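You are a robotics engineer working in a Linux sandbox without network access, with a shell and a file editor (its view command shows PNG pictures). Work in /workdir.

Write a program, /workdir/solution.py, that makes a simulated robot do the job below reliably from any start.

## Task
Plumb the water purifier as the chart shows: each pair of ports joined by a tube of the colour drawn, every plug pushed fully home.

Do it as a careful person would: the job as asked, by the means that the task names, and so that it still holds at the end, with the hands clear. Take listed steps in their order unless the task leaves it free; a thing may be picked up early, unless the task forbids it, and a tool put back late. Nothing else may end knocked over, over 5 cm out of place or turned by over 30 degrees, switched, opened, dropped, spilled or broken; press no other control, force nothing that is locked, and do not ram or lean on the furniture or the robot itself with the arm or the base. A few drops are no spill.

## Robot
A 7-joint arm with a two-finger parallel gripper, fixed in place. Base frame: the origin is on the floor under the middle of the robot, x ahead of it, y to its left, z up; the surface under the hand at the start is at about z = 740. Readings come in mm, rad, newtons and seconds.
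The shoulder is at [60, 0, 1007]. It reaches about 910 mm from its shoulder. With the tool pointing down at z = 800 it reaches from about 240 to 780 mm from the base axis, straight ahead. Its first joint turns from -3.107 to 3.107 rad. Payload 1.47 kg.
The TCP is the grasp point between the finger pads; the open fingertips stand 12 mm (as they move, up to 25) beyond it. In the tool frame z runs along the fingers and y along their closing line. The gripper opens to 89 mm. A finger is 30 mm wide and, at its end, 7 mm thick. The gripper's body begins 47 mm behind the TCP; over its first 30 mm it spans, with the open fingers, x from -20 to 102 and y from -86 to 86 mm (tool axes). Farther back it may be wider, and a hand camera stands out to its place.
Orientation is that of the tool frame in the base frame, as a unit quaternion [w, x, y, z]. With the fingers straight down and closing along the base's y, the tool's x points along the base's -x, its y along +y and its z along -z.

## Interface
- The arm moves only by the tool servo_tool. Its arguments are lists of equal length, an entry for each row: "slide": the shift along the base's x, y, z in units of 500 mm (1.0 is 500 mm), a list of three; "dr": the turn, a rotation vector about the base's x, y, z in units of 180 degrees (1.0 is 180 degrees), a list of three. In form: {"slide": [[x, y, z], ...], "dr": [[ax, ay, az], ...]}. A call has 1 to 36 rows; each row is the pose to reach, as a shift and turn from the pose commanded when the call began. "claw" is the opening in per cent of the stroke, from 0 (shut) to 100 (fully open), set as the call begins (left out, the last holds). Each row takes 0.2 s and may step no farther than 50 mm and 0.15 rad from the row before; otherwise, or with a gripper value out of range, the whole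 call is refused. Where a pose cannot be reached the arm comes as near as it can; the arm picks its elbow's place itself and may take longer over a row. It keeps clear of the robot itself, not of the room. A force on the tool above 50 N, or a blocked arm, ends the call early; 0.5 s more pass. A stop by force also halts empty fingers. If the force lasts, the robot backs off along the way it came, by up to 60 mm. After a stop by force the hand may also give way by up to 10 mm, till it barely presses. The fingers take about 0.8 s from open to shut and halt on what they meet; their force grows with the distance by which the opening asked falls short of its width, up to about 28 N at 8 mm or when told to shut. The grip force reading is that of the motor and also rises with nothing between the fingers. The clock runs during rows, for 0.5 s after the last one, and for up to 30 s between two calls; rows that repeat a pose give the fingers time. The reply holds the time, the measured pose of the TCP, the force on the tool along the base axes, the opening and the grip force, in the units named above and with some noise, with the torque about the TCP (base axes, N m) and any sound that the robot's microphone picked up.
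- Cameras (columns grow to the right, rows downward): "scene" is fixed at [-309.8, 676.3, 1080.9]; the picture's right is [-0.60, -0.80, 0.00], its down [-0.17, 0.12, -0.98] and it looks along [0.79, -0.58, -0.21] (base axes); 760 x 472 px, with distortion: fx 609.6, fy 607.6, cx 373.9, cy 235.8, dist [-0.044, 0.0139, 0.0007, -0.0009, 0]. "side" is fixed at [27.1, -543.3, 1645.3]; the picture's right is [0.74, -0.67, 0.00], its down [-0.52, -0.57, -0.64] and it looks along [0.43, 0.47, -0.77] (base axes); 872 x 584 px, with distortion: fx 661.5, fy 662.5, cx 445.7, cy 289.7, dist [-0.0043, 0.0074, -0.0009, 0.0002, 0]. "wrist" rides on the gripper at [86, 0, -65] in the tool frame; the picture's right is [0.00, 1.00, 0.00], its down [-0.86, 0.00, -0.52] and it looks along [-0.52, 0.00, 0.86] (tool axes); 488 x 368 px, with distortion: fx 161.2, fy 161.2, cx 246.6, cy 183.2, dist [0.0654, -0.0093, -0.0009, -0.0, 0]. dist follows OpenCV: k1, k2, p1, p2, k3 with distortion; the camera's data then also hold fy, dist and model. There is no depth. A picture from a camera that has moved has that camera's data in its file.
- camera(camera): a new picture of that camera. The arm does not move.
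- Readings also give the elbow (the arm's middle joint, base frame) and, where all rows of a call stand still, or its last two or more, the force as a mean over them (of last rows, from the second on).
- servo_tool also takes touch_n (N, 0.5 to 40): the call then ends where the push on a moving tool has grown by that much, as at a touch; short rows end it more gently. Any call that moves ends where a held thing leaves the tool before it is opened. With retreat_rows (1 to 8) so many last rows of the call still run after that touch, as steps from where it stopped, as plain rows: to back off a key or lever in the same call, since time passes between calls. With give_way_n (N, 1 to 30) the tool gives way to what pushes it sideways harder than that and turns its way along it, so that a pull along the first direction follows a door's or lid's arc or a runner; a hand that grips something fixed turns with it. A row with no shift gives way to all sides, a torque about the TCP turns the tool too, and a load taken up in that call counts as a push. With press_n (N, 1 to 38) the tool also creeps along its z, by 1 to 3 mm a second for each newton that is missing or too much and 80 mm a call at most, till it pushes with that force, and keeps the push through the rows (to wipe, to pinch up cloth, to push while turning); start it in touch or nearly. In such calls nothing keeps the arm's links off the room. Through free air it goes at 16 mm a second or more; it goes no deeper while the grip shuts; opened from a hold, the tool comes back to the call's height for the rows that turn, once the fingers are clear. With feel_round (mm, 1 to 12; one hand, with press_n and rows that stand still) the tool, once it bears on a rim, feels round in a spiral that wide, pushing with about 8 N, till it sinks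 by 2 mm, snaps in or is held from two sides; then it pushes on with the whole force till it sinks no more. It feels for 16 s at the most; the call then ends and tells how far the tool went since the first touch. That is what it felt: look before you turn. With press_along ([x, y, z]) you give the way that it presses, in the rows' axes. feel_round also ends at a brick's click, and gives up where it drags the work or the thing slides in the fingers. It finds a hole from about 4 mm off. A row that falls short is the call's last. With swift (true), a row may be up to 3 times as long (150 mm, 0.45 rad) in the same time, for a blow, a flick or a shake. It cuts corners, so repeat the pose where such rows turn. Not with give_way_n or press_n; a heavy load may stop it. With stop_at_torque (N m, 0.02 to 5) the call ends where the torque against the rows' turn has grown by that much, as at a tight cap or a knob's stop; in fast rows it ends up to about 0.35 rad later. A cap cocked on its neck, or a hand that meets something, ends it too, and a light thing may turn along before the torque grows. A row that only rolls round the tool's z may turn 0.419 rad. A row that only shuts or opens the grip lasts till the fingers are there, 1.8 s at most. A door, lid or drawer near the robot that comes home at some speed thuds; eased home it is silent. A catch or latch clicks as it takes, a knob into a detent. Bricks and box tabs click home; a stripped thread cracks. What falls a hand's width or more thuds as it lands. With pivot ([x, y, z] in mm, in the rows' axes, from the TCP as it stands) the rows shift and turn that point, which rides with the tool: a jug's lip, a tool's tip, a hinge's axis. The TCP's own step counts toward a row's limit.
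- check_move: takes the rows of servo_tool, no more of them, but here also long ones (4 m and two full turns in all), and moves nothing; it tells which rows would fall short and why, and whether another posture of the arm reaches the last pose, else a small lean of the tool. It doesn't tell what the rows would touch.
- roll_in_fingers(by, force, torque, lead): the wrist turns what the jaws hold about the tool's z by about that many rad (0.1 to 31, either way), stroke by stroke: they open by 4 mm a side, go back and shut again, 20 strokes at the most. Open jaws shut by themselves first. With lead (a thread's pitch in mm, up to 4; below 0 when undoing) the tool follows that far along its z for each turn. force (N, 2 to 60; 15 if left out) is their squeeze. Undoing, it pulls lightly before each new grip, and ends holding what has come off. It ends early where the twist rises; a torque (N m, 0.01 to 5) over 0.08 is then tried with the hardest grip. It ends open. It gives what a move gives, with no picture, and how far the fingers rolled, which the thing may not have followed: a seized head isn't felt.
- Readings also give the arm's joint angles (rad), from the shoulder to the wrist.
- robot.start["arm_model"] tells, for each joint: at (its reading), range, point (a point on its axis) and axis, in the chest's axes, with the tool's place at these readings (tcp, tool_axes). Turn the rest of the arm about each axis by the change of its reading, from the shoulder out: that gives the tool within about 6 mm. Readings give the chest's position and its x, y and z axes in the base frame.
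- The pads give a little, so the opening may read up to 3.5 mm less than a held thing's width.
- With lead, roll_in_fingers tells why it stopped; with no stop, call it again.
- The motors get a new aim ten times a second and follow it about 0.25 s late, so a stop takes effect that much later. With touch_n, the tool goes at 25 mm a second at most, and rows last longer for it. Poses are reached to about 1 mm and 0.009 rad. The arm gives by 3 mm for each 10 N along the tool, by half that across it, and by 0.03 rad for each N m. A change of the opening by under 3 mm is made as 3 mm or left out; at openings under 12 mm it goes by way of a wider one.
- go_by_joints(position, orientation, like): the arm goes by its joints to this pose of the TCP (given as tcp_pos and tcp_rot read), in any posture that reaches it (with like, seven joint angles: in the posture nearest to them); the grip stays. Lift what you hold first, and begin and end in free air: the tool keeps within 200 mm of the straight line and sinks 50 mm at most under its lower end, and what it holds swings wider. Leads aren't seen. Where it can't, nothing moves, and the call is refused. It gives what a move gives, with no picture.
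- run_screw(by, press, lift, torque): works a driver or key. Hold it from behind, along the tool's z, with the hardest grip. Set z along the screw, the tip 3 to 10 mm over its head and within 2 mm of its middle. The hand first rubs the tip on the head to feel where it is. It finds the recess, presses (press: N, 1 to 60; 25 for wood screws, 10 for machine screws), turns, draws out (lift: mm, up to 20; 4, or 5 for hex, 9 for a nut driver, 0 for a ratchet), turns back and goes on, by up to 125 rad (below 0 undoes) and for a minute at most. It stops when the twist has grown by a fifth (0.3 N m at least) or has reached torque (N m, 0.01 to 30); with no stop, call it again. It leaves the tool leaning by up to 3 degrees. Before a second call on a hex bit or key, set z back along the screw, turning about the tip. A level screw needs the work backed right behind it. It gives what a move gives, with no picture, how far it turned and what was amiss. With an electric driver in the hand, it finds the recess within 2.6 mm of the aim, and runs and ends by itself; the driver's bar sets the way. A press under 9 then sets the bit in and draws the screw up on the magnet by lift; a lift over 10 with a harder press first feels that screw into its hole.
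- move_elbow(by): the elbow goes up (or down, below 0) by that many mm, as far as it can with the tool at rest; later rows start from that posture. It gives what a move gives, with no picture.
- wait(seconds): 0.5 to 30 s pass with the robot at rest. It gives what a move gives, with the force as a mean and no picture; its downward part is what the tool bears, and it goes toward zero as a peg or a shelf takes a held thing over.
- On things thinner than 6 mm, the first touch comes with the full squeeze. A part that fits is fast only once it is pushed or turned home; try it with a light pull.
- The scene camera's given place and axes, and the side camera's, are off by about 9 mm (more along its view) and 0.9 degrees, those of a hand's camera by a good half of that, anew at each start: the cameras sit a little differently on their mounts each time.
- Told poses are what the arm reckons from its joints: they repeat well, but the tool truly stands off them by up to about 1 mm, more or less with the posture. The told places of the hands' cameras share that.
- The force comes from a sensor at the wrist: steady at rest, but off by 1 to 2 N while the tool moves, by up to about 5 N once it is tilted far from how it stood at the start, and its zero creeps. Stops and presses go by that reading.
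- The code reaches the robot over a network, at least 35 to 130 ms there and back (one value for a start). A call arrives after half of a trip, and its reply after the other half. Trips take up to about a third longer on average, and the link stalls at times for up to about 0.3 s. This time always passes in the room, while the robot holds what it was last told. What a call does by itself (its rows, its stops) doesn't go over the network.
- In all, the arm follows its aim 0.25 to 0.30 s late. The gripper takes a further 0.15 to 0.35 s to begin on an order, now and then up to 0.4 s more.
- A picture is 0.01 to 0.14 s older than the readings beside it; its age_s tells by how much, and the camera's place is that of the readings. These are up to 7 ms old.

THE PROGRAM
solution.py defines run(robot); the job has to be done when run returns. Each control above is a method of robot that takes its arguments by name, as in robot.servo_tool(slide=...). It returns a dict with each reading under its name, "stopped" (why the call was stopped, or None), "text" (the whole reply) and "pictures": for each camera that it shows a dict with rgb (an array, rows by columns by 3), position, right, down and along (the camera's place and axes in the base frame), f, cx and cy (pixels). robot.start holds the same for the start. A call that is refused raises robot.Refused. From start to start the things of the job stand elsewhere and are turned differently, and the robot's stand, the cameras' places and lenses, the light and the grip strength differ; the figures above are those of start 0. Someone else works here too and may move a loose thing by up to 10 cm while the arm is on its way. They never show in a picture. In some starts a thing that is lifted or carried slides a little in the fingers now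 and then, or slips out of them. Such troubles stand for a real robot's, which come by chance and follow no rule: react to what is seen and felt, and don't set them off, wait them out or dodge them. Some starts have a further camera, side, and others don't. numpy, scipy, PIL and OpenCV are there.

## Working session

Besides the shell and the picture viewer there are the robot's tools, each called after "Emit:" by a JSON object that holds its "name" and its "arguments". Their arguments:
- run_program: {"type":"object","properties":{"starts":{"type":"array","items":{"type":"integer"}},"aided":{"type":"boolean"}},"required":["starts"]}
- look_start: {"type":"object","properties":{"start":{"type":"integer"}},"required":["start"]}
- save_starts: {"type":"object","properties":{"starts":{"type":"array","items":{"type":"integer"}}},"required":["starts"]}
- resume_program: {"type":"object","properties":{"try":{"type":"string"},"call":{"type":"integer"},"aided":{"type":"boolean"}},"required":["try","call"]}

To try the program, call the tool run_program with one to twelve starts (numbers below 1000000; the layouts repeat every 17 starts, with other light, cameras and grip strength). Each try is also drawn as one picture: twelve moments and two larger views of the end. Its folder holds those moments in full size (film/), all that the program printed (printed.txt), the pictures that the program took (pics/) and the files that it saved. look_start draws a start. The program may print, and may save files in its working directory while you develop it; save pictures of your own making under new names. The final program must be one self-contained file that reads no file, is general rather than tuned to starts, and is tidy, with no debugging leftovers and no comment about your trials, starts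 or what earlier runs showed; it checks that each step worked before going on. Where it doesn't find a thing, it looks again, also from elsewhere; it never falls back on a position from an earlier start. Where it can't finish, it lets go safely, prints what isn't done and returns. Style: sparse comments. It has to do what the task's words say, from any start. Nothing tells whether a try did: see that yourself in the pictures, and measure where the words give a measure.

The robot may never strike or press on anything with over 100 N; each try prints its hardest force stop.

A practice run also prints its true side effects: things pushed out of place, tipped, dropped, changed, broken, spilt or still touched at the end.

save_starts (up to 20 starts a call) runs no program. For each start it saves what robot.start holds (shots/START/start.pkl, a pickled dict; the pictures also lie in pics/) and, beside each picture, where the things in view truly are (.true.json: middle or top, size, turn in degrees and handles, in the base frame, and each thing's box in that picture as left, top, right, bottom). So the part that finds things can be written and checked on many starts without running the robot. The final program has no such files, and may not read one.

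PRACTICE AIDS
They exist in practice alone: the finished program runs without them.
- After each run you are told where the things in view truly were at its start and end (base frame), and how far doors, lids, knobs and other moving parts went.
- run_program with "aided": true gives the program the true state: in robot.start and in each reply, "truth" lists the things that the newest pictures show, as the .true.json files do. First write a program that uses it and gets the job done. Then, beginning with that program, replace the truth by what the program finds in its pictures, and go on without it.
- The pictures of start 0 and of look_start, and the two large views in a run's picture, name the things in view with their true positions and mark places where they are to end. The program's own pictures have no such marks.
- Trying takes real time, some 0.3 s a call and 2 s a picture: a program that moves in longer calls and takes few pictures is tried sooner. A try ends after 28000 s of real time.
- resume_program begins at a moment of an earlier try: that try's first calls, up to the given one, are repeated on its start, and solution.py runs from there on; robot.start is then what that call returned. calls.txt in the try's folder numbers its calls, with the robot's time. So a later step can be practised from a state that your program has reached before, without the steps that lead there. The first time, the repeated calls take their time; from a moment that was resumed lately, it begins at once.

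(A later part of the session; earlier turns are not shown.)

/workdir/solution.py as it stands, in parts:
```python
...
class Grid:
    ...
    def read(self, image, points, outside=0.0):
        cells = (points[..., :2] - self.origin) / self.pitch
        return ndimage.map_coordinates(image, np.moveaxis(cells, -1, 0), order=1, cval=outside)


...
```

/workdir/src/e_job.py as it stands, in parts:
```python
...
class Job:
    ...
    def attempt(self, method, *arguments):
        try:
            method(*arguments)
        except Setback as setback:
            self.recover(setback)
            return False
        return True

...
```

View /workdir/runs/038_start137/film.png

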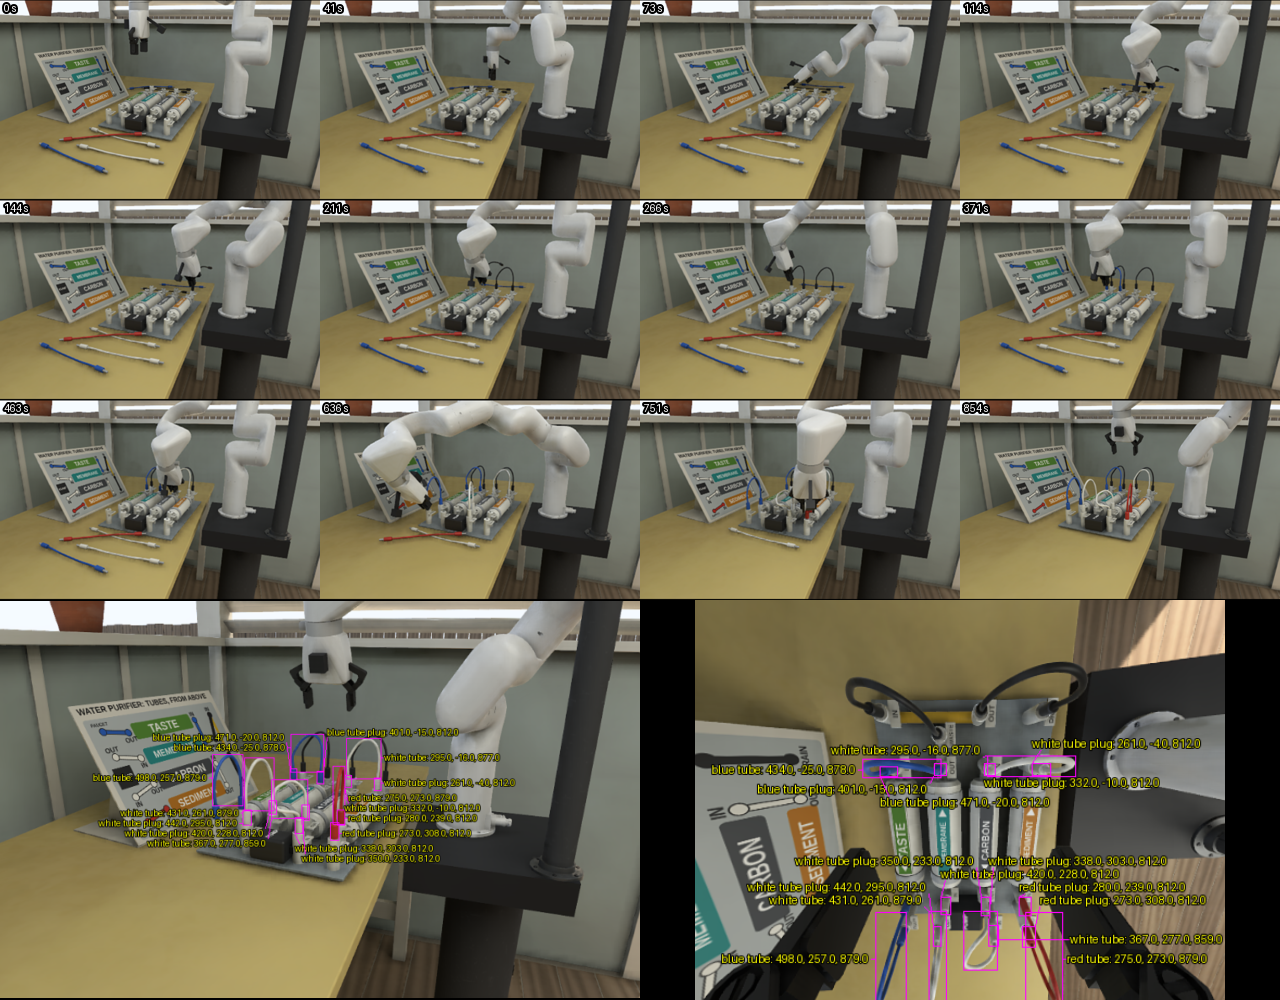

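```bash
cd /workdir && cat src/a_core.py src/b_ports.py
```

```text
"""Plumbs the water purifier: eight tubes, each plug seated in its port and pushed home.

A pose is [x, y, z, heading, tilt]: the hand's camera lies toward `heading`, and the fingers
lean that way by `tilt`. Lengths are in mm, angles in rad.
"""
import collections
import itertools

import cv2
import numpy as np
from scipy import ndimage
from scipy.optimize import least_squares, minimize
from scipy.spatial.transform import Rotation

UP = np.array([0.0, 0.0, 1.0])
DEG = np.pi / 180
CAMERA = (88.0, 0.0, -68.0)


class Setback(Exception):
    """A step did not work; the caller looks again and retries."""


def unit(v):
    return v / np.linalg.norm(v, axis=-1, keepdims=True)


def wrap(angle):
    return (angle + np.pi) % (2 * np.pi) - np.pi


def ramp(value, low, high):
    return np.clip((value - low) / (high - low), 0, 1)


def level(angle):
    return np.stack([np.cos(angle), np.sin(angle), np.zeros_like(angle)], -1)


def bearing(v):
    return np.arctan2(v[..., 1], v[..., 0])


def span(v):
    return np.hypot(v[..., 0], v[..., 1])


def axes_of(heading, tilt):
    h, c, s = level(heading), np.cos(tilt), np.sin(tilt)
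    x, z = h * c + UP * s, h * s - UP * c
    return np.column_stack([x, np.cross(z, x), z])


def pose_with(in_tool, at, heading, tilt, near=None):
    """The pose that brings a point of the tool to `at`, unwound to the heading `near` or the wrist's middle."""
    tcp = at - axes_of(heading, tilt) @ np.asarray(in_tool, float)
    near = bearing(tcp) if near is None else near
    return np.r_[tcp, near + wrap(heading - near), tilt]


def point_of(pose, in_tool):
    return pose[:3] + np.asarray(in_tool, float) @ axes_of(*pose[3:]).T


def shifted(pose, by):
    return pose + np.r_[by, 0, 0]


def between(a, b, step=45.0, turn=0.125, about=(0, 0, 0)):
    """Poses from a (left out) to b, along which the tool's point `about` goes straight."""
    p, q = point_of(a, about), point_of(b, about)
    swing = np.linalg.norm(b[3:] - a[3:])
    way = np.linalg.norm(q - p) + swing * np.linalg.norm(about)
    count = int(max(1, np.ceil(way / step), np.ceil(swing / turn)))
    poses = []
    for u in np.arange(1, count + 1) / count:
        angles = a[3:] + (b[3:] - a[3:]) * u
        poses.append(np.r_[p + (q - p) * u - axes_of(*angles) @ np.asarray(about, float), angles])
    return poses


class Arm:
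    def __init__(self, robot):
        self.robot = robot
        self.reply = robot.start
        self.pose = np.zeros(5)
        self.pose[3] = bearing(np.array(self.reply["tcp_pos"])) - self.reply["joint angles"][6]
        self.mount, self.snaps = np.zeros(6), 0
        self.sync()

    @property
    def tcp(self):
        return np.array(self.reply["tcp_pos"], float)

    @property
    def axes(self):
        return Rotation.from_quat(np.roll(self.reply["tcp_rot"], -1)).as_matrix()

    @property
    def force(self):
        return np.array(self.reply["force"], float)

    @property
    def width(self):
        return self.reply["gripper_width"]

    def sync(self):
        """Takes the measured pose as the commanded one."""
        self.commanded = self.axes
        heading = bearing(self.commanded[:, 1]) + np.pi / 2
        heading = self.pose[3] + wrap(heading - self.pose[3])
        z = self.commanded[:, 2]
        self.pose = np.r_[self.tcp, heading, np.arctan2(z @ level(heading), -z[2])]

    def rows(self, poses):
        roll = Rotation.from_matrix(axes_of(*self.pose[3:]).T @ self.commanded).as_rotvec()
        turns = []
        for i, pose in enumerate(poses):
            left = max(0.0, 1 - 0.02 * (i + 1) / (np.linalg.norm(roll) + 1e-9))
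            turns.append(axes_of(*pose[3:]) @ Rotation.from_rotvec(roll * left).as_matrix())
        halves = [np.zeros(3)]
        for R in turns:
            short = Rotation.from_matrix(R @ self.commanded.T).as_rotvec() / np.pi
            halves.append(min(short, short - 2 * unit(short + 1e-12), key=lambda v: np.linalg.norm(v - halves[-1])))
        return turns, dict(slide=[((pose[:3] - self.pose[:3]) / 500).tolist() for pose in poses],
                           dr=[v.tolist() for v in halves[1:]])

    def follow(self, poses, **options):
        """Runs through the poses; returns why it stopped, or None."""
        poses = list(poses)
        while poses:
            poses = between(self.pose, poses[0]) + poses[1:]
            turned = [np.linalg.norm(pose[3:] - self.pose[3:]) > 2.9 for pose in poses[:36]]
            count = turned.index(True) if any(turned) else len(turned)
            part, poses = poses[:count], poses[count:]
            turns, rows = self.rows(part)
            try:
                self.reply = self.robot.servo_tool(**rows, **options)
            except self.robot.Refused as refusal:
                raise Setback(f"a move was refused: {refusal}")
            self.snaps += "snap" in self.reply["text"]
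            self.pose, self.commanded = np.array(part[-1], float), turns[-1]
            off = np.linalg.norm(self.tcp - self.pose[:3])
            twist = Rotation.from_matrix(self.axes @ self.commanded.T).magnitude()
            if self.reply["stopped"] or "press_n" in options or off > 2 or twist > 0.02:
                self.sync()
            if self.reply["stopped"]:
                return self.reply["stopped"]
        return None

    def route(self, *poses, **spacing):
        steps = []
        for a, b in zip((self.pose,) + poses, poses):
            steps += between(a, b, **spacing)
        return steps

    def move(self, *poses, **options):
        return self.follow(self.route(*poses), **options)

    def hurry(self, *poses, **options):
        steps = self.route(*poses, step=80, turn=0.25)
        return self.follow(steps + steps[-1:], swift=True, **options)

    def rest(self, rows, **options):
        return self.follow([self.pose] * rows, **options)

    def repose(self, joints):
        """Takes another posture at the same pose."""
        turn = np.roll(Rotation.from_matrix(axes_of(*self.pose[3:])).as_quat(), 1)
        try:
            self.reply = self.robot.go_by_joints(position=self.pose[:3].tolist(), orientation=turn.tolist(),
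                                                 like=joints.tolist())
        except self.robot.Refused:
            self.reply = self.robot.move_elbow(by=150)
        self.sync()

    def look(self):
        picture = self.robot.camera(camera="wrist")["pictures"]["wrist"]
        return View(picture, self.mount, self.tcp, self.axes, self.width)


class View:
    """A picture of the wrist camera; `mount` corrects the camera's told place and axes."""

    def __init__(self, picture, mount, tcp, axes, opening):
        self.rgb = np.asarray(picture["rgb"], np.float32)
        self.told_place = np.array(picture["position"], float)
        self.told_axes = np.column_stack([picture["right"], picture["down"], picture["along"]])
        self.focal = np.array([picture["f"], picture.get("fy", picture["f"])])
        self.centre = np.array([picture["cx"], picture["cy"]])
        self.dist = np.array(picture.get("dist", np.zeros(5)), float)
        self.set_mount(mount)
        self.tcp, self.tool = tcp, axes
        self.clear = self.beside_hand(tcp, axes, opening)

    def set_mount(self, mount):
        self.place = self.told_place + self.told_axes @ mount[:3]
        self.axes = self.told_axes @ Rotation.from_rotvec(mount[3:]).as_matrix()

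    def pixels(self, q):
        depth = np.maximum(q[..., 2], 1e-3)
        x, y = q[..., 0] / depth, q[..., 1] / depth
        r = np.minimum(x * x + y * y, 6)
        k1, k2, p1, p2, k3 = self.dist
        gain = 1 + r * (k1 + r * (k2 + r * k3))
        x, y = np.clip(x, -3, 3), np.clip(y, -3, 3)
        return self.centre + self.focal * np.stack([x * gain + 2 * p1 * x * y + p2 * (r + 2 * x * x),
                                                    y * gain + 2 * p2 * x * y + p1 * (r + 2 * y * y)], -1)

    def project(self, points):
        return self.pixels((points - self.place) @ self.axes)

    def beside_hand(self, tcp, axes, opening):
        """1 where the picture is not taken up by the hand itself."""
        clear = np.ones(self.rgb.shape[:2], np.uint8)
        w, back = opening / 2, 13 * (opening / 89) ** 2
        boxes = [((-20, 32), (-56, 56), (-50, -44))]
        for side in (-1, 1):
            boxes.append(((-17, 17), (side * (w - 1.5), side * (w + 10)), (-24 - back, 28 - back)))
            boxes.append(((-17, 17), (side * (w - 1.5), side * (w + 19)), (-32 - back, 12 - back)))
            boxes.append(((-10, 12), (side * w, side * (w + 54)), (-50, -24 - back)))
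        for box in boxes:
            self.blank(clear, tcp + np.array(list(itertools.product(*box))) @ axes.T)
        return clear.astype(np.float32)

    def blank(self, image, corners):
        cv2.fillConvexPoly(image, cv2.convexHull(self.project(corners).astype(np.int32)), 0)

    def sample(self, image, points):
        uv = self.project(points).astype(np.float32)
        flat = uv.reshape(-1, 2)
        padded = np.resize(flat, (-(-len(flat) // 1000), 1000, 2))
        values = cv2.remap(image, padded, None, cv2.INTER_LINEAR, borderMode=cv2.BORDER_CONSTANT)
        return values.reshape((-1,) + image.shape[2:])[:len(flat)].reshape(uv.shape[:-1] + image.shape[2:])


class Grid:
    """A level raster of the base frame: rows run along x, columns along y."""

    def __init__(self, centre, half_x, half_y, pitch):
        self.origin = np.array([centre[0] - half_x, centre[1] - half_y])
        self.pitch, self.z = pitch, centre[2]
        self.shape = (int(2 * half_x / pitch) + 1, int(2 * half_y / pitch) + 1)
        self.points = self.at(np.moveaxis(np.indices(self.shape), 0, -1))

    def at(self, cells):
        xy = self.origin + np.asarray(cells) * self.pitch
        return np.concatenate([xy, np.full(xy.shape[:-1] + (1,), self.z)], -1)

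    def read(self, image, points, outside=0.0):
        cells = (points[..., :2] - self.origin) / self.pitch
        return ndimage.map_coordinates(image, np.moveaxis(cells, -1, 0), order=1, cval=outside)


PORT_ROWS = (("SUPPLY", "PUMP IN", "PUMP OUT", "FAUCET"),
             ("SEDIMENT IN", "CARBON OUT", "MEMBRANE IN", "TASTE OUT"),
             ("SEDIMENT OUT", "CARBON IN", "MEMBRANE OUT", "TASTE IN"),
             ("DRAIN", "RESTRICTOR OUT", "WASTE", "RESTRICTOR IN"))
PORTS = sum(PORT_ROWS, ())
# Where these ports stand on the purifier's plate: ahead of its middle + 1j * to the left of it.
PORT_PATTERN = np.array([-118 + 190j, -52 + 190j, 52 + 190j, 118 + 190j,
                         -105 + 122j, -35 + 122j, 35 + 122j, 105 + 122j,
                         -105 - 122j, -35 - 122j, 35 - 122j, 105 - 122j,
                         -105 - 195j, -22 - 195j, 35 - 168j, 112 - 195j])
POST_HEIGHT = 67.0
TABLE_ABOUT = 740.0


def find_holes(view, centre, half_x, half_y):
    """Port holes at the height of `centre`: dark spots within an evenly light ring."""
    grid = Grid(centre, half_x, half_y, 0.8)
    shade = view.sample(view.rgb, grid.points).min(-1)
    seen = ndimage.minimum_filter(view.sample(view.clear, grid.points), 21) > 0.9
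    offsets = np.moveaxis(np.indices((23, 23)) - 11, 0, -1) * grid.pitch
    radius, sector = span(offsets), ((bearing(offsets) + np.pi) / (np.pi / 4)).astype(int) % 8

    def mean_over(mask):
        return cv2.filter2D(shade, -1, (mask / mask.sum()).astype(np.float32))

    ring = np.array([mean_over((radius > 6) & (radius < 8.5) & (sector == k)) for k in range(8)])
    score = (ring.min(0) - mean_over(radius < 3) - 0.5 * np.ptp(ring, axis=0)) / (ring.mean(0) + 20) * seen
    holes = []
    for i, j in np.argwhere((score == ndimage.maximum_filter(score, 25)) & (score > 0.25)):
        patch = Grid(grid.at([i, j]), 8, 8, 0.4)
        tone = view.sample(view.rgb, patch.points).min(-1)
        spot = grid.at([i, j])
        for _ in range(3):
            weight = np.clip(0.85 * ring[:, i, j].mean() - tone, 0, None) * (span(patch.points - spot) < 6)
            spot = np.tensordot(weight, patch.points, 2) / max(weight.sum(), 1e-6)
        holes.append(spot)
    return np.array(holes).reshape(-1, 3)


def hole_beside(view, port, sideways):
    """Where a port's hole shows in a view from the side, and how clearly."""
    steps = np.arange(-4, 4.1, 0.25)
    spots = (port + steps[:, None, None] * sideways + steps[:, None] * UP).reshape(-1, 3)
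    round_ = level(np.arange(12) * 30 * DEG)
    core, ring = (view.sample(view.rgb, spots[:, None] + radius * round_).min(-1) for radius in (2, 7.2))
    score = (ring.mean(1) - core.mean(1) - 0.5 * ring.std(1)) / (ring.mean(1) + 20)
    best = score > score.max() - 0.02
    return spots[best].mean(0), score.max()


def places_of(plate):
    """The ports of a plate at (x, y, height of the ports, turn)."""
    xy = plate[0] + 1j * plate[1] + np.exp(1j * plate[3]) * PORT_PATTERN
    return np.c_[xy.real, xy.imag, np.full(len(xy), plate[2])]


def match_plate(holes):
    """The plate whose ports fall on most of these holes, and on how many."""
    best = (0, None)
    for turn, hole in itertools.product(np.arange(-45, 46, 1.5) * DEG, holes):
        places = places_of([0, 0, hole[2], turn])
        shifts = hole - places
        apart = span(shifts[:, None, None] + places[:, None] - holes).min(-1)
        count = ramp(apart, 24, 6).sum(1)
        if count.max() > best[0]:
            best = (count.max(), np.r_[shifts[np.argmax(count), :2], hole[2], turn])
    return best


def slid_plate(plate, holes, weights):
    """The plate, moved no farther than the holes call for; `weights` tell how surely each port is open."""
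    def cost(x):
        places = places_of(x)
        return span(places - places_of(plate)).mean() / 60 - weights @ ramp(span(places[:, None] - holes).min(1), 7, 2)

    best = min([plate] + [np.r_[(hole - offset)[:2], plate[2], turn] for turn in plate[3] + np.arange(-20, 21) * DEG
                          for offset in places_of([0, 0, 0, turn])[weights > 0.5] for hole in holes], key=cost)
    if cost(best) > cost(plate) - 0.2:
        return plate
    apart = span(places_of(best)[:, None] - holes)
    near = apart.min(1) < 6
    return least_squares(lambda x: np.r_[(places_of(x)[near] - holes[apart.argmin(1)[near]]).ravel(),
                                         40 * (x[3] - plate[3])], best).x


def adjust(views, plate, mount):
    """Fits the camera's mount and the plate's place to the holes seen in all views."""
    for reach in (22, 8, 4):
        seen, places = [], places_of(plate)
        for view in views:
            view.set_mount(mount)
            holes = find_holes(view, plate[:3], *(np.ptp(places, axis=0)[:2] / 2 + 50))
            if len(holes):
                apart = span(holes[:, None] - places[None])
                near = apart.min(0) < reach
                seen.append((view, np.flatnonzero(near), view.project(holes[apart.argmin(0)[near]])))

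        def misses(x):
            parts = [x[:6] / [25, 25, 35, 0.05, 0.05, 0.05]]
            for view, which, pixels in seen:
                view.set_mount(x[:6])
                parts.append((view.project(places_of(x[6:])[which]) - pixels).ravel())
            return np.concatenate(parts)

        fit = least_squares(misses, np.r_[mount, plate], loss="soft_l1", f_scale=0.3,
                            x_scale=[1, 1, 1, 0.005, 0.005, 0.005, 1, 1, 1, 0.005])
        mount, plate = fit.x[:6], fit.x[6:]
    for view in views:
        view.set_mount(mount)
    if len(fit.fun) < 100 or np.median(np.abs(fit.fun)) > 0.6:
        raise Setback("the ports were not seen clearly")
    return plate, mount


def survey(arm, aside):
    """Finds the plate by its ports and calibrates the wrist camera on them."""
    holes, views = np.zeros((0, 3)), []
    for x, y in ((490, 30), (400, 30), (490, 220), (490, -180), (600, 30)):
        spot = np.array([x, y + aside, TABLE_ABOUT + POST_HEIGHT])
        arm.hurry(pose_with(CAMERA, spot + UP * 310, 0.0, 24 * DEG), claw=0)
        views.append(arm.look())
        holes = np.vstack([holes, find_holes(views[-1], spot, 330, 480)])
        count, plate = match_plate(holes)
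        if count > 10.5:
            break
    else:
        raise Setback("the purifier's ports were not found")
    for side, middle in zip((1, -1), places_of(plate).reshape(2, 8, 3).mean(1)):
        for beside, above, heading, tilt in ((-70, 185, 80, 38), (0, 200, 0, 10), (-50, 125, -80, -20), (150, 225, -90, 12)):
            arm.hurry(pose_with(CAMERA, middle + [0, side * beside + aside, above], side * heading * DEG, tilt * DEG))
            views.append(arm.look())
    plate, arm.mount = adjust(views, plate, arm.mount)
    return plate, views


def find_ports(arm):
    for aside in (0, 30):
        try:
            return survey(arm, aside)
        except Setback as setback:
            print("looking again:", setback)
    return survey(arm, -30)
```

```bash
cd /workdir && cat src/c_tubes.py src/d_room.py
```

```text
COLOURS = ("red", "white", "blue", "black")
STEM, SLEEVE, TUBE = 15.0, 26.0, 208.0
SLEEVE_RADIUS, TUBE_RADIUS = 7.0, 3.2


class Palette:
    """Tells the tubes' colours from the table's, whatever the exposure and the light."""

    def __init__(self, views, ports):
        places = np.array(list(ports.values()))
        rings = (places[:, None] + 7.2 * level(np.arange(12) * 30 * DEG)).reshape(-1, 3)
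        around = Grid(places.mean(0) - UP * POST_HEIGHT, 110, 360, 10).points
        around = around[np.abs(around[..., 1] - places[:, 1].mean()) > 250]
        whites, tables = [], []
        for view in views:
            ring, table = (view.sample(view.rgb, p)[view.sample(view.clear, p) > 0.9] for p in (rings, around))
            if len(ring) > 40 and len(table) > 100:
                white = np.median(ring, 0)
                whites.append(white / white[1])
                tables.append(np.median(table, 0) / white)
        self.white, self.table = np.median(whites, 0), np.median(tables, 0)

    def maps(self, view, blur):
        """How much each pixel is like each tube colour, a plug's grey stem and the bare table."""
        def bareness(rgb):
            tint = np.log((rgb + 0.02) / (self.table + 0.02))
            return ramp(np.hypot(tint[..., 0] - tint[..., 1], tint[..., 2] - tint[..., 1]), 0.17, 0.07)

        rgb = cv2.GaussianBlur(view.rgb, (0, 0), 0.5) / (200 * self.white).astype(np.float32)
        bare = (bareness(rgb) > 0.3) & (view.clear > 0)
        if bare.sum() > 2000:
            rgb = rgb * (self.table / np.median(rgb[bare], 0))
        table = bareness(rgb) * view.clear
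        light = rgb[..., 1] / self.table[1]
        weight = table * np.minimum(light, 1) ** 4
        light = (cv2.blur(weight * light, (27, 27)) + 0.01) / (cv2.blur(weight, (27, 27)) + 0.01)
        r, g, b = np.moveaxis(rgb / light[..., None], -1, 0)
        red_of_table, _, blue_of_table = self.table / self.table[1]
        red = ramp((r - red_of_table * g) / (r + 0.1), 0.1, 0.5)
        blue = ramp((b - r) / (b + 0.1), 0.06, 0.5)
        grey = ramp((b + 0.01) / (g + 0.01), blue_of_table + 0.06, 0.97) * ramp(red + blue, 0.5, 0.1)
        white = grey * ramp(g, 0.4, 0.75)
        black = ramp(np.maximum(r, b), 0.68, 0.36) * (0.7 + 0.3 * grey) * ramp(red + blue, 0.8, 0.3)
        stem = grey * ramp(g, 0.25, 0.42)
        return [cv2.GaussianBlur((m * view.clear).astype(np.float32), (0, 0), blur)
                for m in (red, white, blue, black, stem, table)]


STEM_MAP, TABLE_MAP = 4, 5
# Stations along a plug, from the sleeve's middle toward the tip: place, offset, map, weight.
PLUG_PATTERN = np.array(
    [(u, v, 0, 1 / 25) for u in (-11, -6, 0, 6, 11) for v in (-5.5, -3, 0, 3, 5.5)]
    + [(u, v, 0, -0.5 / 10) for u in (-10, -5, 0, 5, 10) for v in (-9.5, 9.5)]
    + [(u, v, 0, -0.5 / 12) for u in (-19, -15.5, 15.5) for v in (-6.5, 6.5)] * 2
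    + [(u, v, 0, 0.25 / 6) for u in (-17, -23, -29) for v in (-1.2, 1.2)]
    + [(u, v, 0, -0.25 / 6) for u in (-24, -29, -34) for v in (-6.5, 6.5)]
    + [(u, v, 1, 0.35 / 8) for u in (16, 19, 22, 25.5) for v in (-1.5, 1.5)]
    + [(u, v, 1, -0.2 / 6) for u in (18, 22, 26) for v in (-6, 6)]
    + [(u, v, 1, -0.15 / 4) for u in (31, 35) for v in (-1.5, 1.5)])


def across(view, points, tangents):
    return unit(np.cross(tangents, points - view.place) + 1e-9)


def plug_match(view, colour, centres, stems):
    """How well plugs with these sleeve middles and stem directions match the view; 1.6 at best."""
    u, v, kind, weight = PLUG_PATTERN.T
    slant = np.abs((unit(centres - view.place) * stems).sum(-1, keepdims=True))
    rim = np.interp(u, (-13, 13, 28), (-1, 1, 0.45)) * np.sqrt(np.maximum(SLEEVE_RADIUS ** 2 - v * v, 0))
    along = u + rim * np.minimum(slant / np.sqrt(1.001 - slant ** 2), 1.5)
    points = (centres[..., None, :] + along[..., None] * stems[..., None, :]
              + v[:, None] * across(view, centres, stems)[..., None, :])
    values = view.sample(np.dstack([view.maps[colour], view.maps[STEM_MAP]]), points)
    return np.where(kind > 0, values[..., 1], values[..., 0]) @ weight


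def tube_match(view, colour, points):
    """How much of a ridge of the colour the view shows at each point of these curves."""
    side = across(view, points, np.gradient(points, axis=-2))
    left, middle, right = (view.sample(view.maps[colour], points + v * side) for v in (-7, 0, 7))
    return middle - 0.3 * (left + right) - 0.4 * np.minimum(left, right)


def best_of(score, guess, spread, rounds=7, count=160):
    """Cross-entropy search: narrows a cloud of guesses onto the best score."""
    random = np.random.default_rng(0)
    best, cloud = np.array(guess, float), guess + spread * random.normal(size=(count, len(guess)))
    for _ in range(rounds):
        cloud[0] = best
        values = score(cloud)
        elite = cloud[np.argsort(-values)[:count // 8]]
        best, top = elite[0], values.max()
        mix = random.normal(size=(count, len(elite))) / np.sqrt(len(elite))
        cloud = (best + elite.mean(0)) / 2 + 1.15 * mix @ (elite - elite.mean(0))
        cloud += 0.02 * spread * random.normal(size=cloud.shape)
    return best, top


def plug_candidates(view, grid, colour, least=0.6):
    """Places and headings at which a plug may lie on the grid's level."""
    maps = view.sample(np.dstack([view.maps[colour], view.maps[STEM_MAP]]), grid.points)
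    reach = int(40 / grid.pitch) + 1
    u, v, kind, weight = PLUG_PATTERN.T
    cells = np.argwhere(cv2.blur(maps[..., 0], (5, 5)) > 0.4)
    padded = np.pad(maps, ((reach, reach), (reach, reach), (0, 0)))
    score, heading = np.zeros(grid.shape), np.zeros(grid.shape)
    for angle in np.arange(36) * 10 * DEG:
        steps = (u[:, None] * level(angle) + v[:, None] * level(angle + np.pi / 2)) / grid.pitch
        i, j = (np.rint(steps[:, k]).astype(int) + cells[:, k:k + 1] + reach for k in (0, 1))
        value = padded[i, j, kind.astype(int)] @ weight
        better = value > score[tuple(cells.T)]
        score[tuple(cells[better].T)], heading[tuple(cells[better].T)] = value[better], angle
    peaks = np.argwhere((score == ndimage.maximum_filter(score, 7)) & (score > least))
    peaks = peaks[np.argsort(-score[tuple(peaks.T)])[:10]]
    return [(grid.at(cell), heading[tuple(cell)]) for cell in peaks]


def bent(centre, headings, pitches):
    """Tubes that leave a plug at `centre`; the angles give the way of each of 21 pieces and the far plug."""
    ways = level(headings) * np.cos(pitches)[..., None] + UP * np.sin(pitches)[..., None]
    lengths = np.r_[SLEEVE / 2, np.full(20, TUBE / 20), SLEEVE / 2]
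    points = centre[..., None, :] + np.cumsum(ways * lengths[:, None], -2)
    return points[..., :-1, :], points[..., -1, :], ways


def bends(knots):
    """Spreads angles given at evenly spaced knots over the pieces of a tube."""
    at = np.r_[0, (np.arange(20) + 0.5) / 20, 1] * (knots.shape[-1] - 1)
    return knots @ np.maximum(0, 1 - np.abs(at - np.arange(knots.shape[-1])[:, None]))


class Tube:
    def __init__(self, colour, curve, plugs, stems, clarity, score):
        self.colour, self.curve, self.plugs, self.stems = colour, curve, plugs, stems
        self.clarity, self.score = clarity, score
        self.whole, self.covered, self.covering = True, 0.0, 0.0
        knots = np.vstack([plugs[0] + 28 * stems[0], curve, plugs[1] + 28 * stems[1]])
        length = np.r_[0, np.cumsum(span(np.diff(knots, axis=0)))]
        self.line = np.stack([np.interp(np.linspace(0, length[-1], 146), length, k) for k in knots.T], -1)


def trace(view, colour, centre, heading):
    """Follows a lying tube from a plug to its other end."""
    def shape(x):
        headings = bends(heading + np.pi + np.cumsum(x[:, 2:], 1))
        near = centre + np.c_[x[:, :2], np.zeros(len(x))]
        curve, far, ways = bent(near, headings, 0 * headings)
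        return curve - 2 * UP, np.stack([near, far], 1), np.stack([-ways[:, 0], ways[:, -1]], 1)

    def score(x):
        curve, plugs, stems = shape(x)
        stiffness = 0.05 * (np.diff(x[:, 3:]) ** 2).sum(1) + 0.03 * (x[:, 3:] ** 2).sum(1)
        return 2 * tube_match(view, colour, curve).mean(1) + plug_match(view, colour, plugs, stems).sum(1) / 2 - stiffness

    x, value = best_of(score, np.zeros(7), np.array([1, 1, 0.12, 0.2, 0.2, 0.2, 0.2]), rounds=9, count=320)
    curve, plugs, stems = (part[0] for part in shape(x[None]))
    return Tube(colour, curve, plugs, stems, plug_match(view, colour, plugs, stems), value)


def lying_tubes(view, grid, colours, room):
    """The tubes that lie on the table: first those seen whole, then those of which one end shows."""
    found = [trace(view, colour, *place) for colour in colours for place in plug_candidates(view, grid, colour)]
    tubes = []
    for whole, tube in itertools.product((True, False), sorted(found, key=lambda t: -t.score)):
        own = view.sample(view.clear, tube.curve) > 0.9
        for other in tubes:
            own &= span(tube.curve[:, None] - other.line[None]).min(1) > 6
        shown = view.sample(view.clear, tube.plugs + 10 * tube.stems) > 0.9
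        if not whole:
            own[6:], shown[1] = False, False
        line = np.vstack([tube.plugs[0] + np.arange(20, -1, -5)[:, None] * tube.stems[0], tube.curve])
        side = across(view, line, np.gradient(line, axis=0))
        beside = [view.sample(view.maps[TABLE_MAP], line + v * side) for v in (-14, 14)]
        on_table = np.max(beside, 0)[5:][own].mean() if whole and own.any() else np.min(beside, 0)[:5].mean()
        shares_plug = any(span(tube.plugs[:, None] - other.plugs[None]).min() < 9 for other in tubes)
        if (own.sum() >= (8 if whole else 5) and not shares_plug and shown.any() and tube.clarity[shown].min() > 0.45
                and tube.clarity[shown].max() > 0.8 and on_table > 0.5 and room.margin[room.cells(tube.plugs[0])] > 3
                and np.percentile(tube_match(view, tube.colour, tube.curve)[own], 25) > 0.2):
            tube.whole = whole
            tubes.append(tube)
    for tube, other in itertools.permutations(tubes, 2):
        apart = span(tube.line[:, None] - other.line[None]).min(1)
        if apart.min() < 3:
            mine, theirs = (view.sample(view.maps[t.colour], tube.line[apart < 3]).mean() for t in (tube, other))
            below = 0.4 if tube.colour == other.colour else float(theirs + 0.15 * (tube.colour != 3) > mine)
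            tube.covered += below
            other.covering += below
    return tubes


def lying_plug(view, colour, centre, stem):
    """Refines a lying plug's place from close by."""
    def shape(x):
        return centre + np.c_[x[:, :2], np.zeros(len(x))], level(bearing(stem) + x[:, 2])

    def score(x):
        centres, stems = shape(x)
        return plug_match(view, colour, centres, stems) - 0.001 * (x[:, :2] ** 2).sum(1) - x[:, 2] ** 2

    x, clarity = best_of(score, np.zeros(3), np.array([3, 3, 0.1]))
    return *(part[0] for part in shape(x[None])), clarity


def held_plug(view, centre, stem):
    """Where the sleeve's middle shows between the fingers; both arguments and the result are in the tool's frame."""
    def tones(along, beside):
        points = centre + along[..., None] * stem + beside[..., None] * np.array([0, 1, 0])
        return np.log(view.sample(view.rgb, view.tcp + (points + 5 * np.cross([0, 1, 0], stem)) @ view.tool.T) + 12)

    middles, (along, beside) = np.arange(-3, 3.1, 0.2), np.mgrid[-10:12:2.0, 1:18:0.5]
    middle = min(middles, key=lambda y: np.abs(tones(along, y + beside) - tones(along, y - beside)).mean())
    along, shifts = np.arange(-36, 36.1, 0.5), np.arange(-18, 18.1, 0.5)
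    slopes = ndimage.gaussian_filter1d(tones(along, middle + np.array([[-5.3], [-4.5], [4.5], [5.3]])), 1.2, 1, order=1)
    edges = np.interp(shifts + np.arange(-13, 14)[:, None], along, np.linalg.norm(slopes, axis=-1).mean(0))
    score = np.sqrt(edges[0] * edges[-1]) + 0.3 * (edges[0] + edges[-1]) - edges[3:-3].mean(0) - 1e-4 * shifts ** 2
    return centre + shifts[np.argmax(score)] * stem + [0, middle, 0]


def swung(points, about, angles):
    """Turns each row of points about the upright through `about`."""
    shape = (-1,) + (1,) * (points.ndim - 2)
    turn = np.exp(1j * angles).reshape(shape) * ((points - about)[..., 0] + 1j * (points - about)[..., 1])
    return np.stack([about[0] + turn.real, about[1] + turn.imag, points[..., 2]], -1)


def standing_tube(views, colour, port, misses=()):
    """The free plug of a tube that rises from a port; it droops, or curls if it has been bent, to any side."""
    droop = 90 * DEG - 110 * DEG * (1 - np.linspace(1, 0, 6) ** 1.8)
    curl = 90 * DEG - 175 * DEG * (1 - np.linspace(1, 0, 6) ** 1.2) - droop

    def shape(x):
        headings = x[:, :1] + bends(np.c_[np.zeros(len(x)), x[:, 2:4]])
        pitches = bends(droop + x[:, 1:2] * curl) + bends(np.c_[np.zeros(len(x)), x[:, 4:]])
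        curve, far, ways = bent(np.tile(port + UP * SLEEVE / 2, (len(x), 1)), headings, pitches)
        return curve, far, ways[:, -1]

    def score(x):
        curve, far, stem = shape(x)
        prior = (x[:, 2:] ** 2) @ [0.5, 0.3, 1, 1, 0.5] + (x[:, 6] - x[:, 5]) ** 2
        prior += 0.2 * np.abs(x[:, 1]) + 3 * (x[:, 1] - np.clip(x[:, 1], 0, 1.1)) ** 2
        prior += sum(0.4 * (np.linalg.norm(far - miss, axis=1) < 30) for miss in misses)
        return np.mean([2 * tube_match(view, colour, curve[:, 3:]).mean(1) + plug_match(view, colour, far, stem)
                        for view in views], 0) - prior

    sides, curls = np.arange(0, 360, 1.5) * DEG, np.arange(-0.15, 1.3, 0.15)
    scan = np.array([score(np.c_[sides, np.tile([c, 0, 0, 0, 0, 0], (len(sides), 1))]) for c in curls])
    peaks = np.argwhere(scan == ndimage.maximum_filter(scan, (5, 15), mode=("nearest", "wrap")))
    peaks = {tuple(peak) for peak in peaks[np.argsort(-scan[tuple(peaks.T)])[:5]]} | {(i, np.argmax(scan[i])) for i in (1, 4, 7)}
    spread = np.array([0.08, 0.1, 0.15, 0.25, 0.1, 0.1, 0.12])
    x, value = max((best_of(score, np.r_[sides[j], curls[i], np.zeros(5)], spread, rounds=10, count=320) for i, j in peaks),
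                   key=lambda fit: fit[1])
    curve, far, stem = (part[0] for part in shape(x[None]))
    return far, stem, value


def dip_at(offset):
    """How steeply a free plug points down at this offset from the port that holds its tube."""
    return (19.3 + 0.8 * (181 - span(offset)) + 0.4 * (72.5 - offset[..., 2])) * DEG


def hanging_plug(views, colour, port, centre, stem):
    """Triangulates a free plug, which may swing round the port between views; gives it as last seen."""
    out = level(bearing(centre - port))
    side = np.cross(UP, out)
    frame = np.array([stem, side, np.cross(stem, side)])

    def shape(x):
        centres = centre + x[:, :3] @ frame
        dip = (dip_at(centres - port) + x[:, 4])[:, None]
        return centres, unit(out * np.cos(dip) - UP * np.sin(dip) + (stem @ side + x[:, 3:4]) * side)

    def score(x):
        centres, stems = shape(x)
        total = -(x[:, :5] ** 2) @ [1e-4, 2e-5, 1e-4, 0.5, np.interp(span(centre - port), (173, 179), (0.8, 8))]
        for k, view in enumerate(views):
            drift = x[:, 5 + k] if k < len(views) - 1 else np.zeros(len(x))
            at, way = swung(centres, port, drift), swung(stems, np.zeros(3), drift)
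            neck = at[:, None] - np.arange(20, 50, 7)[:, None] * way[:, None]
            total += plug_match(view, colour, at, way) + 0.4 * tube_match(view, colour, neck).mean(1) - 2 * drift ** 2
        return total / len(views)

    spread = np.r_[7, 9, 7, 0.08, 0.08, np.full(len(views) - 1, 0.04)]
    x, _ = best_of(score, 0 * spread, spread, rounds=8, count=600)
    x, clarity = best_of(score, x, spread / 4, rounds=8, count=300)
    return *(part[0] for part in shape(x[None])), clarity


def hand_points(opening):
    """Points all over the hand and the wrist, in the tool's frame."""
    def fill(*ranges):
        return list(itertools.product(*(np.linspace(*r) for r in ranges)))

    w, back = opening / 2, 13 * (opening / 89) ** 2
    half = (fill((-15, 15, 6), (w, w + 7, 3), (12 - back, 25 - back, 3))
            + fill((-15, 15, 3), (w, w + 14, 2), (-23 - back, 10 - back, 4))
            + [(x, w + 20 + 28 * u, -25 - 20 * u) for x in (-10, 10) for u in np.linspace(0, 1, 5)])
    body = (fill((-20, 32, 4), (-53, 53, 7), (-47, -70, 2)) + fill((-60, 34, 5), (-45, 45, 5), (-85, -157, 4))
            + [(x, y, z) for y in (-15, 15) for x, z in ((98, -71), (110, -92), (89, -104), (77, -85), (55, -95))]
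            + [(50 * np.cos(a), 50 * np.sin(a), z) for a in np.arange(10) * 36 * DEG for z in (-185, -220, -255, -290)])
    return np.vstack([half, np.array(half) * [1, -1, 1], body])


class Room:
    """What stands on the table, as upright prisms: the distance to each one's outline, and its top."""

    def __init__(self, plate):
        self.table = plate[2] - POST_HEIGHT
        self.grid = Grid(np.r_[550, plate[1], self.table], 450, 800, 2.0)
        self.bare = np.zeros(self.grid.shape, bool)
        self.chart, self.plugs, self.arches, self.margin = [], [], [], None

    def set_ports(self, ports):
        self.ports = ports
        places = np.array(list(ports.values()))
        self.centre = places.mean(0)
        ahead = unit(ports["TASTE OUT"] + ports["TASTE IN"] - ports["SEDIMENT IN"] - ports["SEDIMENT OUT"])
        self.ahead, self.left = ahead, np.cross(UP, ahead)
        x, y = (self.grid.points - self.centre) @ ahead, (self.grid.points - self.centre) @ self.left
        at = dict(zip(ports, (places - self.centre) @ np.array([ahead, self.left]).T))

        def around(names, near, far, wide):
            (x0, y0), (x1, y1) = np.min([at[n] for n in names], 0), np.max([at[n] for n in names], 0)
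            return (x > x0 - near) & (x < x1 + far) & (y > y0 - wide) & (y < y1 + wide)

        self.plate = around(ports, 34, 30, 31)
        parts = around(PORT_ROWS[1] + PORT_ROWS[2], 28, 32, 0) | around(("PUMP IN", "PUMP OUT"), -12, -12, 25)
        parts |= around(("RESTRICTOR OUT", "RESTRICTOR IN"), 0, 0, 10)
        for name in ports:
            parts |= around([name], 25, -8, 17) | (span(self.grid.points - ports[name]) < 11)
        self.board = [self.prism(self.plate, 9), self.prism(parts, POST_HEIGHT - 1)]
        self.cartridges = np.array([ports[name] + beside * ahead - UP * down for name in PORT_ROWS[1] + PORT_ROWS[2]
                                    for beside in (-30, 30) for down in (0, 50)])
        self.behind = x > max(p[0] for p in at.values()) + 45

    def prism(self, outline, height):
        distance = cv2.distanceTransform((~outline).astype(np.uint8), cv2.DIST_L2, 5)
        return distance * self.grid.pitch, self.table + height

    def strokes(self, lines, radius):
        image = np.zeros(self.grid.shape, np.uint8)
        cells = [np.rint((line[:, :2] - self.grid.origin) / self.grid.pitch)[:, ::-1].astype(np.int32) for line in lines]
        distance, _ = self.prism(cv2.polylines(image, cells, False, 1) > 0, 0)
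        return np.maximum(distance - radius, 0)

    def take_in(self, view):
        """Notes the bare table in a view. What hides the table behind the purifier is the leaning chart."""
        self.bare |= view.sample(view.maps[TABLE_MAP], self.grid.points) > 0.5
        disc = cv2.getStructuringElement(cv2.MORPH_ELLIPSE, (25, 25))
        table = cv2.morphologyEx(cv2.medianBlur(self.bare.astype(np.uint8), 5), cv2.MORPH_CLOSE, disc) > 0
        self.margin, _ = self.prism(~table | self.plate, 0)
        chart = self.behind & ~table
        depth = ndimage.maximum_filter1d(np.cumsum(chart, 0) * self.grid.pitch, 41, axis=1)
        self.chart = [self.prism(chart & (depth > 0.6 * (top - 55)), top) for top in (50, 100, 155, 210, 265)]

    def set_tubes(self, plugged, links):
        dots = [np.array([self.ports[name]] * 2) for name in plugged]
        lines = [np.array([self.ports[name] for name in link[1:]]) for link in links]
        self.plugs = [(self.strokes(dots, 8), self.centre[2] + 25)] if dots else []
        self.arches = [(self.strokes(lines, 8), self.centre[2] + 108)] if lines else []

    @property
    def solid(self):
        return self.board + self.chart + self.plugs

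    def clutter(self, tubes):
        if not tubes:
            return []
        sleeves = [np.array([p - 6 * s, p + 6 * s]) for tube in tubes for p, s in zip(tube.plugs, tube.stems)]
        return [(self.strokes([tube.line for tube in tubes], TUBE_RADIUS), self.table + 10),
                (self.strokes(sleeves, SLEEVE_RADIUS), self.table + 15)]

    def on_plate(self, line):
        return self.plate[self.cells(line)].mean() > 0.1

    def cells(self, points):
        cells = np.rint((points[..., :2] - self.grid.origin) / self.grid.pitch).astype(int)
        return tuple(np.moveaxis(np.clip(cells, 0, np.array(self.grid.shape) - 1), -1, 0))

    def gap_of(self, points, prisms):
        cells, z = self.cells(points), points[..., 2]
        return min((np.hypot(distance[cells], np.maximum(z - top, 0)).min() for distance, top in prisms), default=999.0)

    def gap(self, poses, hand, prisms=None):
        """The least distance between the hand at these poses and the prisms; by default the fixed things."""
        points = np.array([point_of(pose, hand) for pose in poses])
        return self.gap_of(points, self.board + self.chart if prisms is None else prisms)


class Posture:
    """Foresees the joints: along a path the servo takes the least joint motion."""

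    def __init__(self, start):
        model, chest = start["arm_model"], np.array(start["chest axes"], float)
        self.zero, self.limits = np.array(model["at"]), np.array(model["range"])
        self.points = np.array(model["point"]) @ chest + start["chest position"]
        self.axes = unit(np.array(model["axis"]) @ chest)
        self.tcp = np.array(model["tcp"]) @ chest + start["chest position"]
        self.tool = (np.array(model["tool_axes"]) @ chest).T
        self.skews = np.cross(np.eye(3), self.axes[:, None])
        wrist = (self.points[5] - self.tcp) @ self.tool
        self.shoulder, self.wrist_offset, self.hand_length = self.points[1], span(wrist), -wrist[2]

    def stretch(self, pose):
        """From the shoulder to the wrist's centre, which lies a little beside the tool's axis."""
        z = axes_of(*pose[3:])[:, 2]
        arm = pose[:3] - self.hand_length * z - self.shoulder
        return arm - self.wrist_offset * unit(arm - (arm @ z) * z + 1e-6)

    def tucked(self, pose, limit=612):
        """The pose, drawn in toward the shoulder as far as the arm's reach asks."""
        arm = self.stretch(pose)
        excess = max(0, span(arm) - np.sqrt(max(limit ** 2 - arm[2] ** 2, 0)))
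        return shifted(pose, -excess * level(bearing(arm)))

    def through(self, corners, **spacing):
        """A path from the first corner (left out) through the others, bowed inward where it is too far."""
        path = []
        for a, b in zip(corners, corners[1:]):
            if np.abs(a - b).max() > 1e-6:
                limit = max(612, np.linalg.norm(self.stretch(a)), np.linalg.norm(self.stretch(b)))
                knots = [a] + [self.tucked(pose, limit) for pose in between(a, b, **spacing)]
                path += sum((between(p, q, **spacing) for p, q in zip(knots, knots[1:])), [])
        return path

    def chain(self, joints):
        angles = (joints - self.zero)[:, None, None]
        turns = np.eye(3) + np.sin(angles) * self.skews + (1 - np.cos(angles)) * self.skews @ self.skews
        R, t, points, axes = np.eye(3), np.zeros(3), np.empty((7, 3)), np.empty((7, 3))
        for i in range(7):
            points[i], axes[i] = R @ self.points[i] + t, R @ self.axes[i]
            R = R @ turns[i]
            t = points[i] - R @ self.points[i]
        return R @ self.tcp + t, R @ self.tool, points, axes

    def solve(self, joints, pose, rounds, upright=False):
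        wanted = axes_of(*pose[3:])
        for _ in range(rounds):
            tcp, R, points, axes = self.chain(joints)
            E = wanted @ R.T
            error = np.r_[(pose[:3] - tcp) / 300, (E[2, 1] - E[1, 2]) / 2, (E[0, 2] - E[2, 0]) / 2, (E[1, 0] - E[0, 1]) / 2]
            if np.linalg.norm(error) < 0.002:
                break
            J = np.vstack([np.cross(axes, tcp - points).T / 300, axes.T])
            J[:, 2] *= not upright
            step = J.T @ np.linalg.solve(J @ J.T + 1e-4 * np.eye(6), error)
            joints = joints + step * min(1, 0.5 / (np.abs(step).max() + 1e-9))
        return joints, np.linalg.norm(error), points

    def upright(self, pose):
        """The joints for a pose with the elbow on top, or None."""
        guess = np.array([bearing(pose), 0, 0, 1.9, 0, 1.2, bearing(pose) - pose[3]])
        joints, error, _ = self.solve(guess, pose, 14, upright=True)
        return joints if error < 0.003 and self.slack(joints) > 0 else None

    def ease(self, pose):
        joints = self.upright(pose)
        return -1.0 if joints is None else self.slack(joints)

    def slack(self, joints, points=None):
        points = self.chain(joints)[2] if points is None else points
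        reach = np.linalg.norm(points[5] - points[1])
        return min(np.min(joints - self.limits[:, 0]) - 0.08, np.min(self.limits[:, 1] - joints) - 0.08,
                   (638 - reach) / 100)

    def along(self, joints, poses, room):
        """The least room that the joints have along a path; below 0 it cannot be followed."""
        least = 1.0
        for pose in poses:
            before = joints
            joints, error, points = self.solve(joints, pose, 8)
            forearm = points[5] + np.linspace(0, 1, 4)[:, None] * (points[3] - points[5])
            least = min(least, self.slack(joints, points), 1 - np.abs(joints - before).max(), 1 - error / 0.01,
                        (room.gap_of(forearm, room.board + room.chart) - 65) / 30, (forearm[:, 2].min() - room.table - 70) / 30)
            if least < 0:
                break
        return least
```

```bash
cd /workdir && python - <<'E'
p='src/e_job.py'; s=open(p).read()
s=s.replace("""            method(*arguments)
        except Setback as setback:""","""            method(*arguments)
        except (Setback, self.robot.Refused) as setback:""")
open(p,'w').write(s)
E
dev/build.sh final && python -m pyflakes solution.py; awk 'length>135' solution.py | wc -l; rm -rf tmp/src_039; cp -r src tmp/src_039
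```

```text
built
0
python3.13: No module named pyflakes
```

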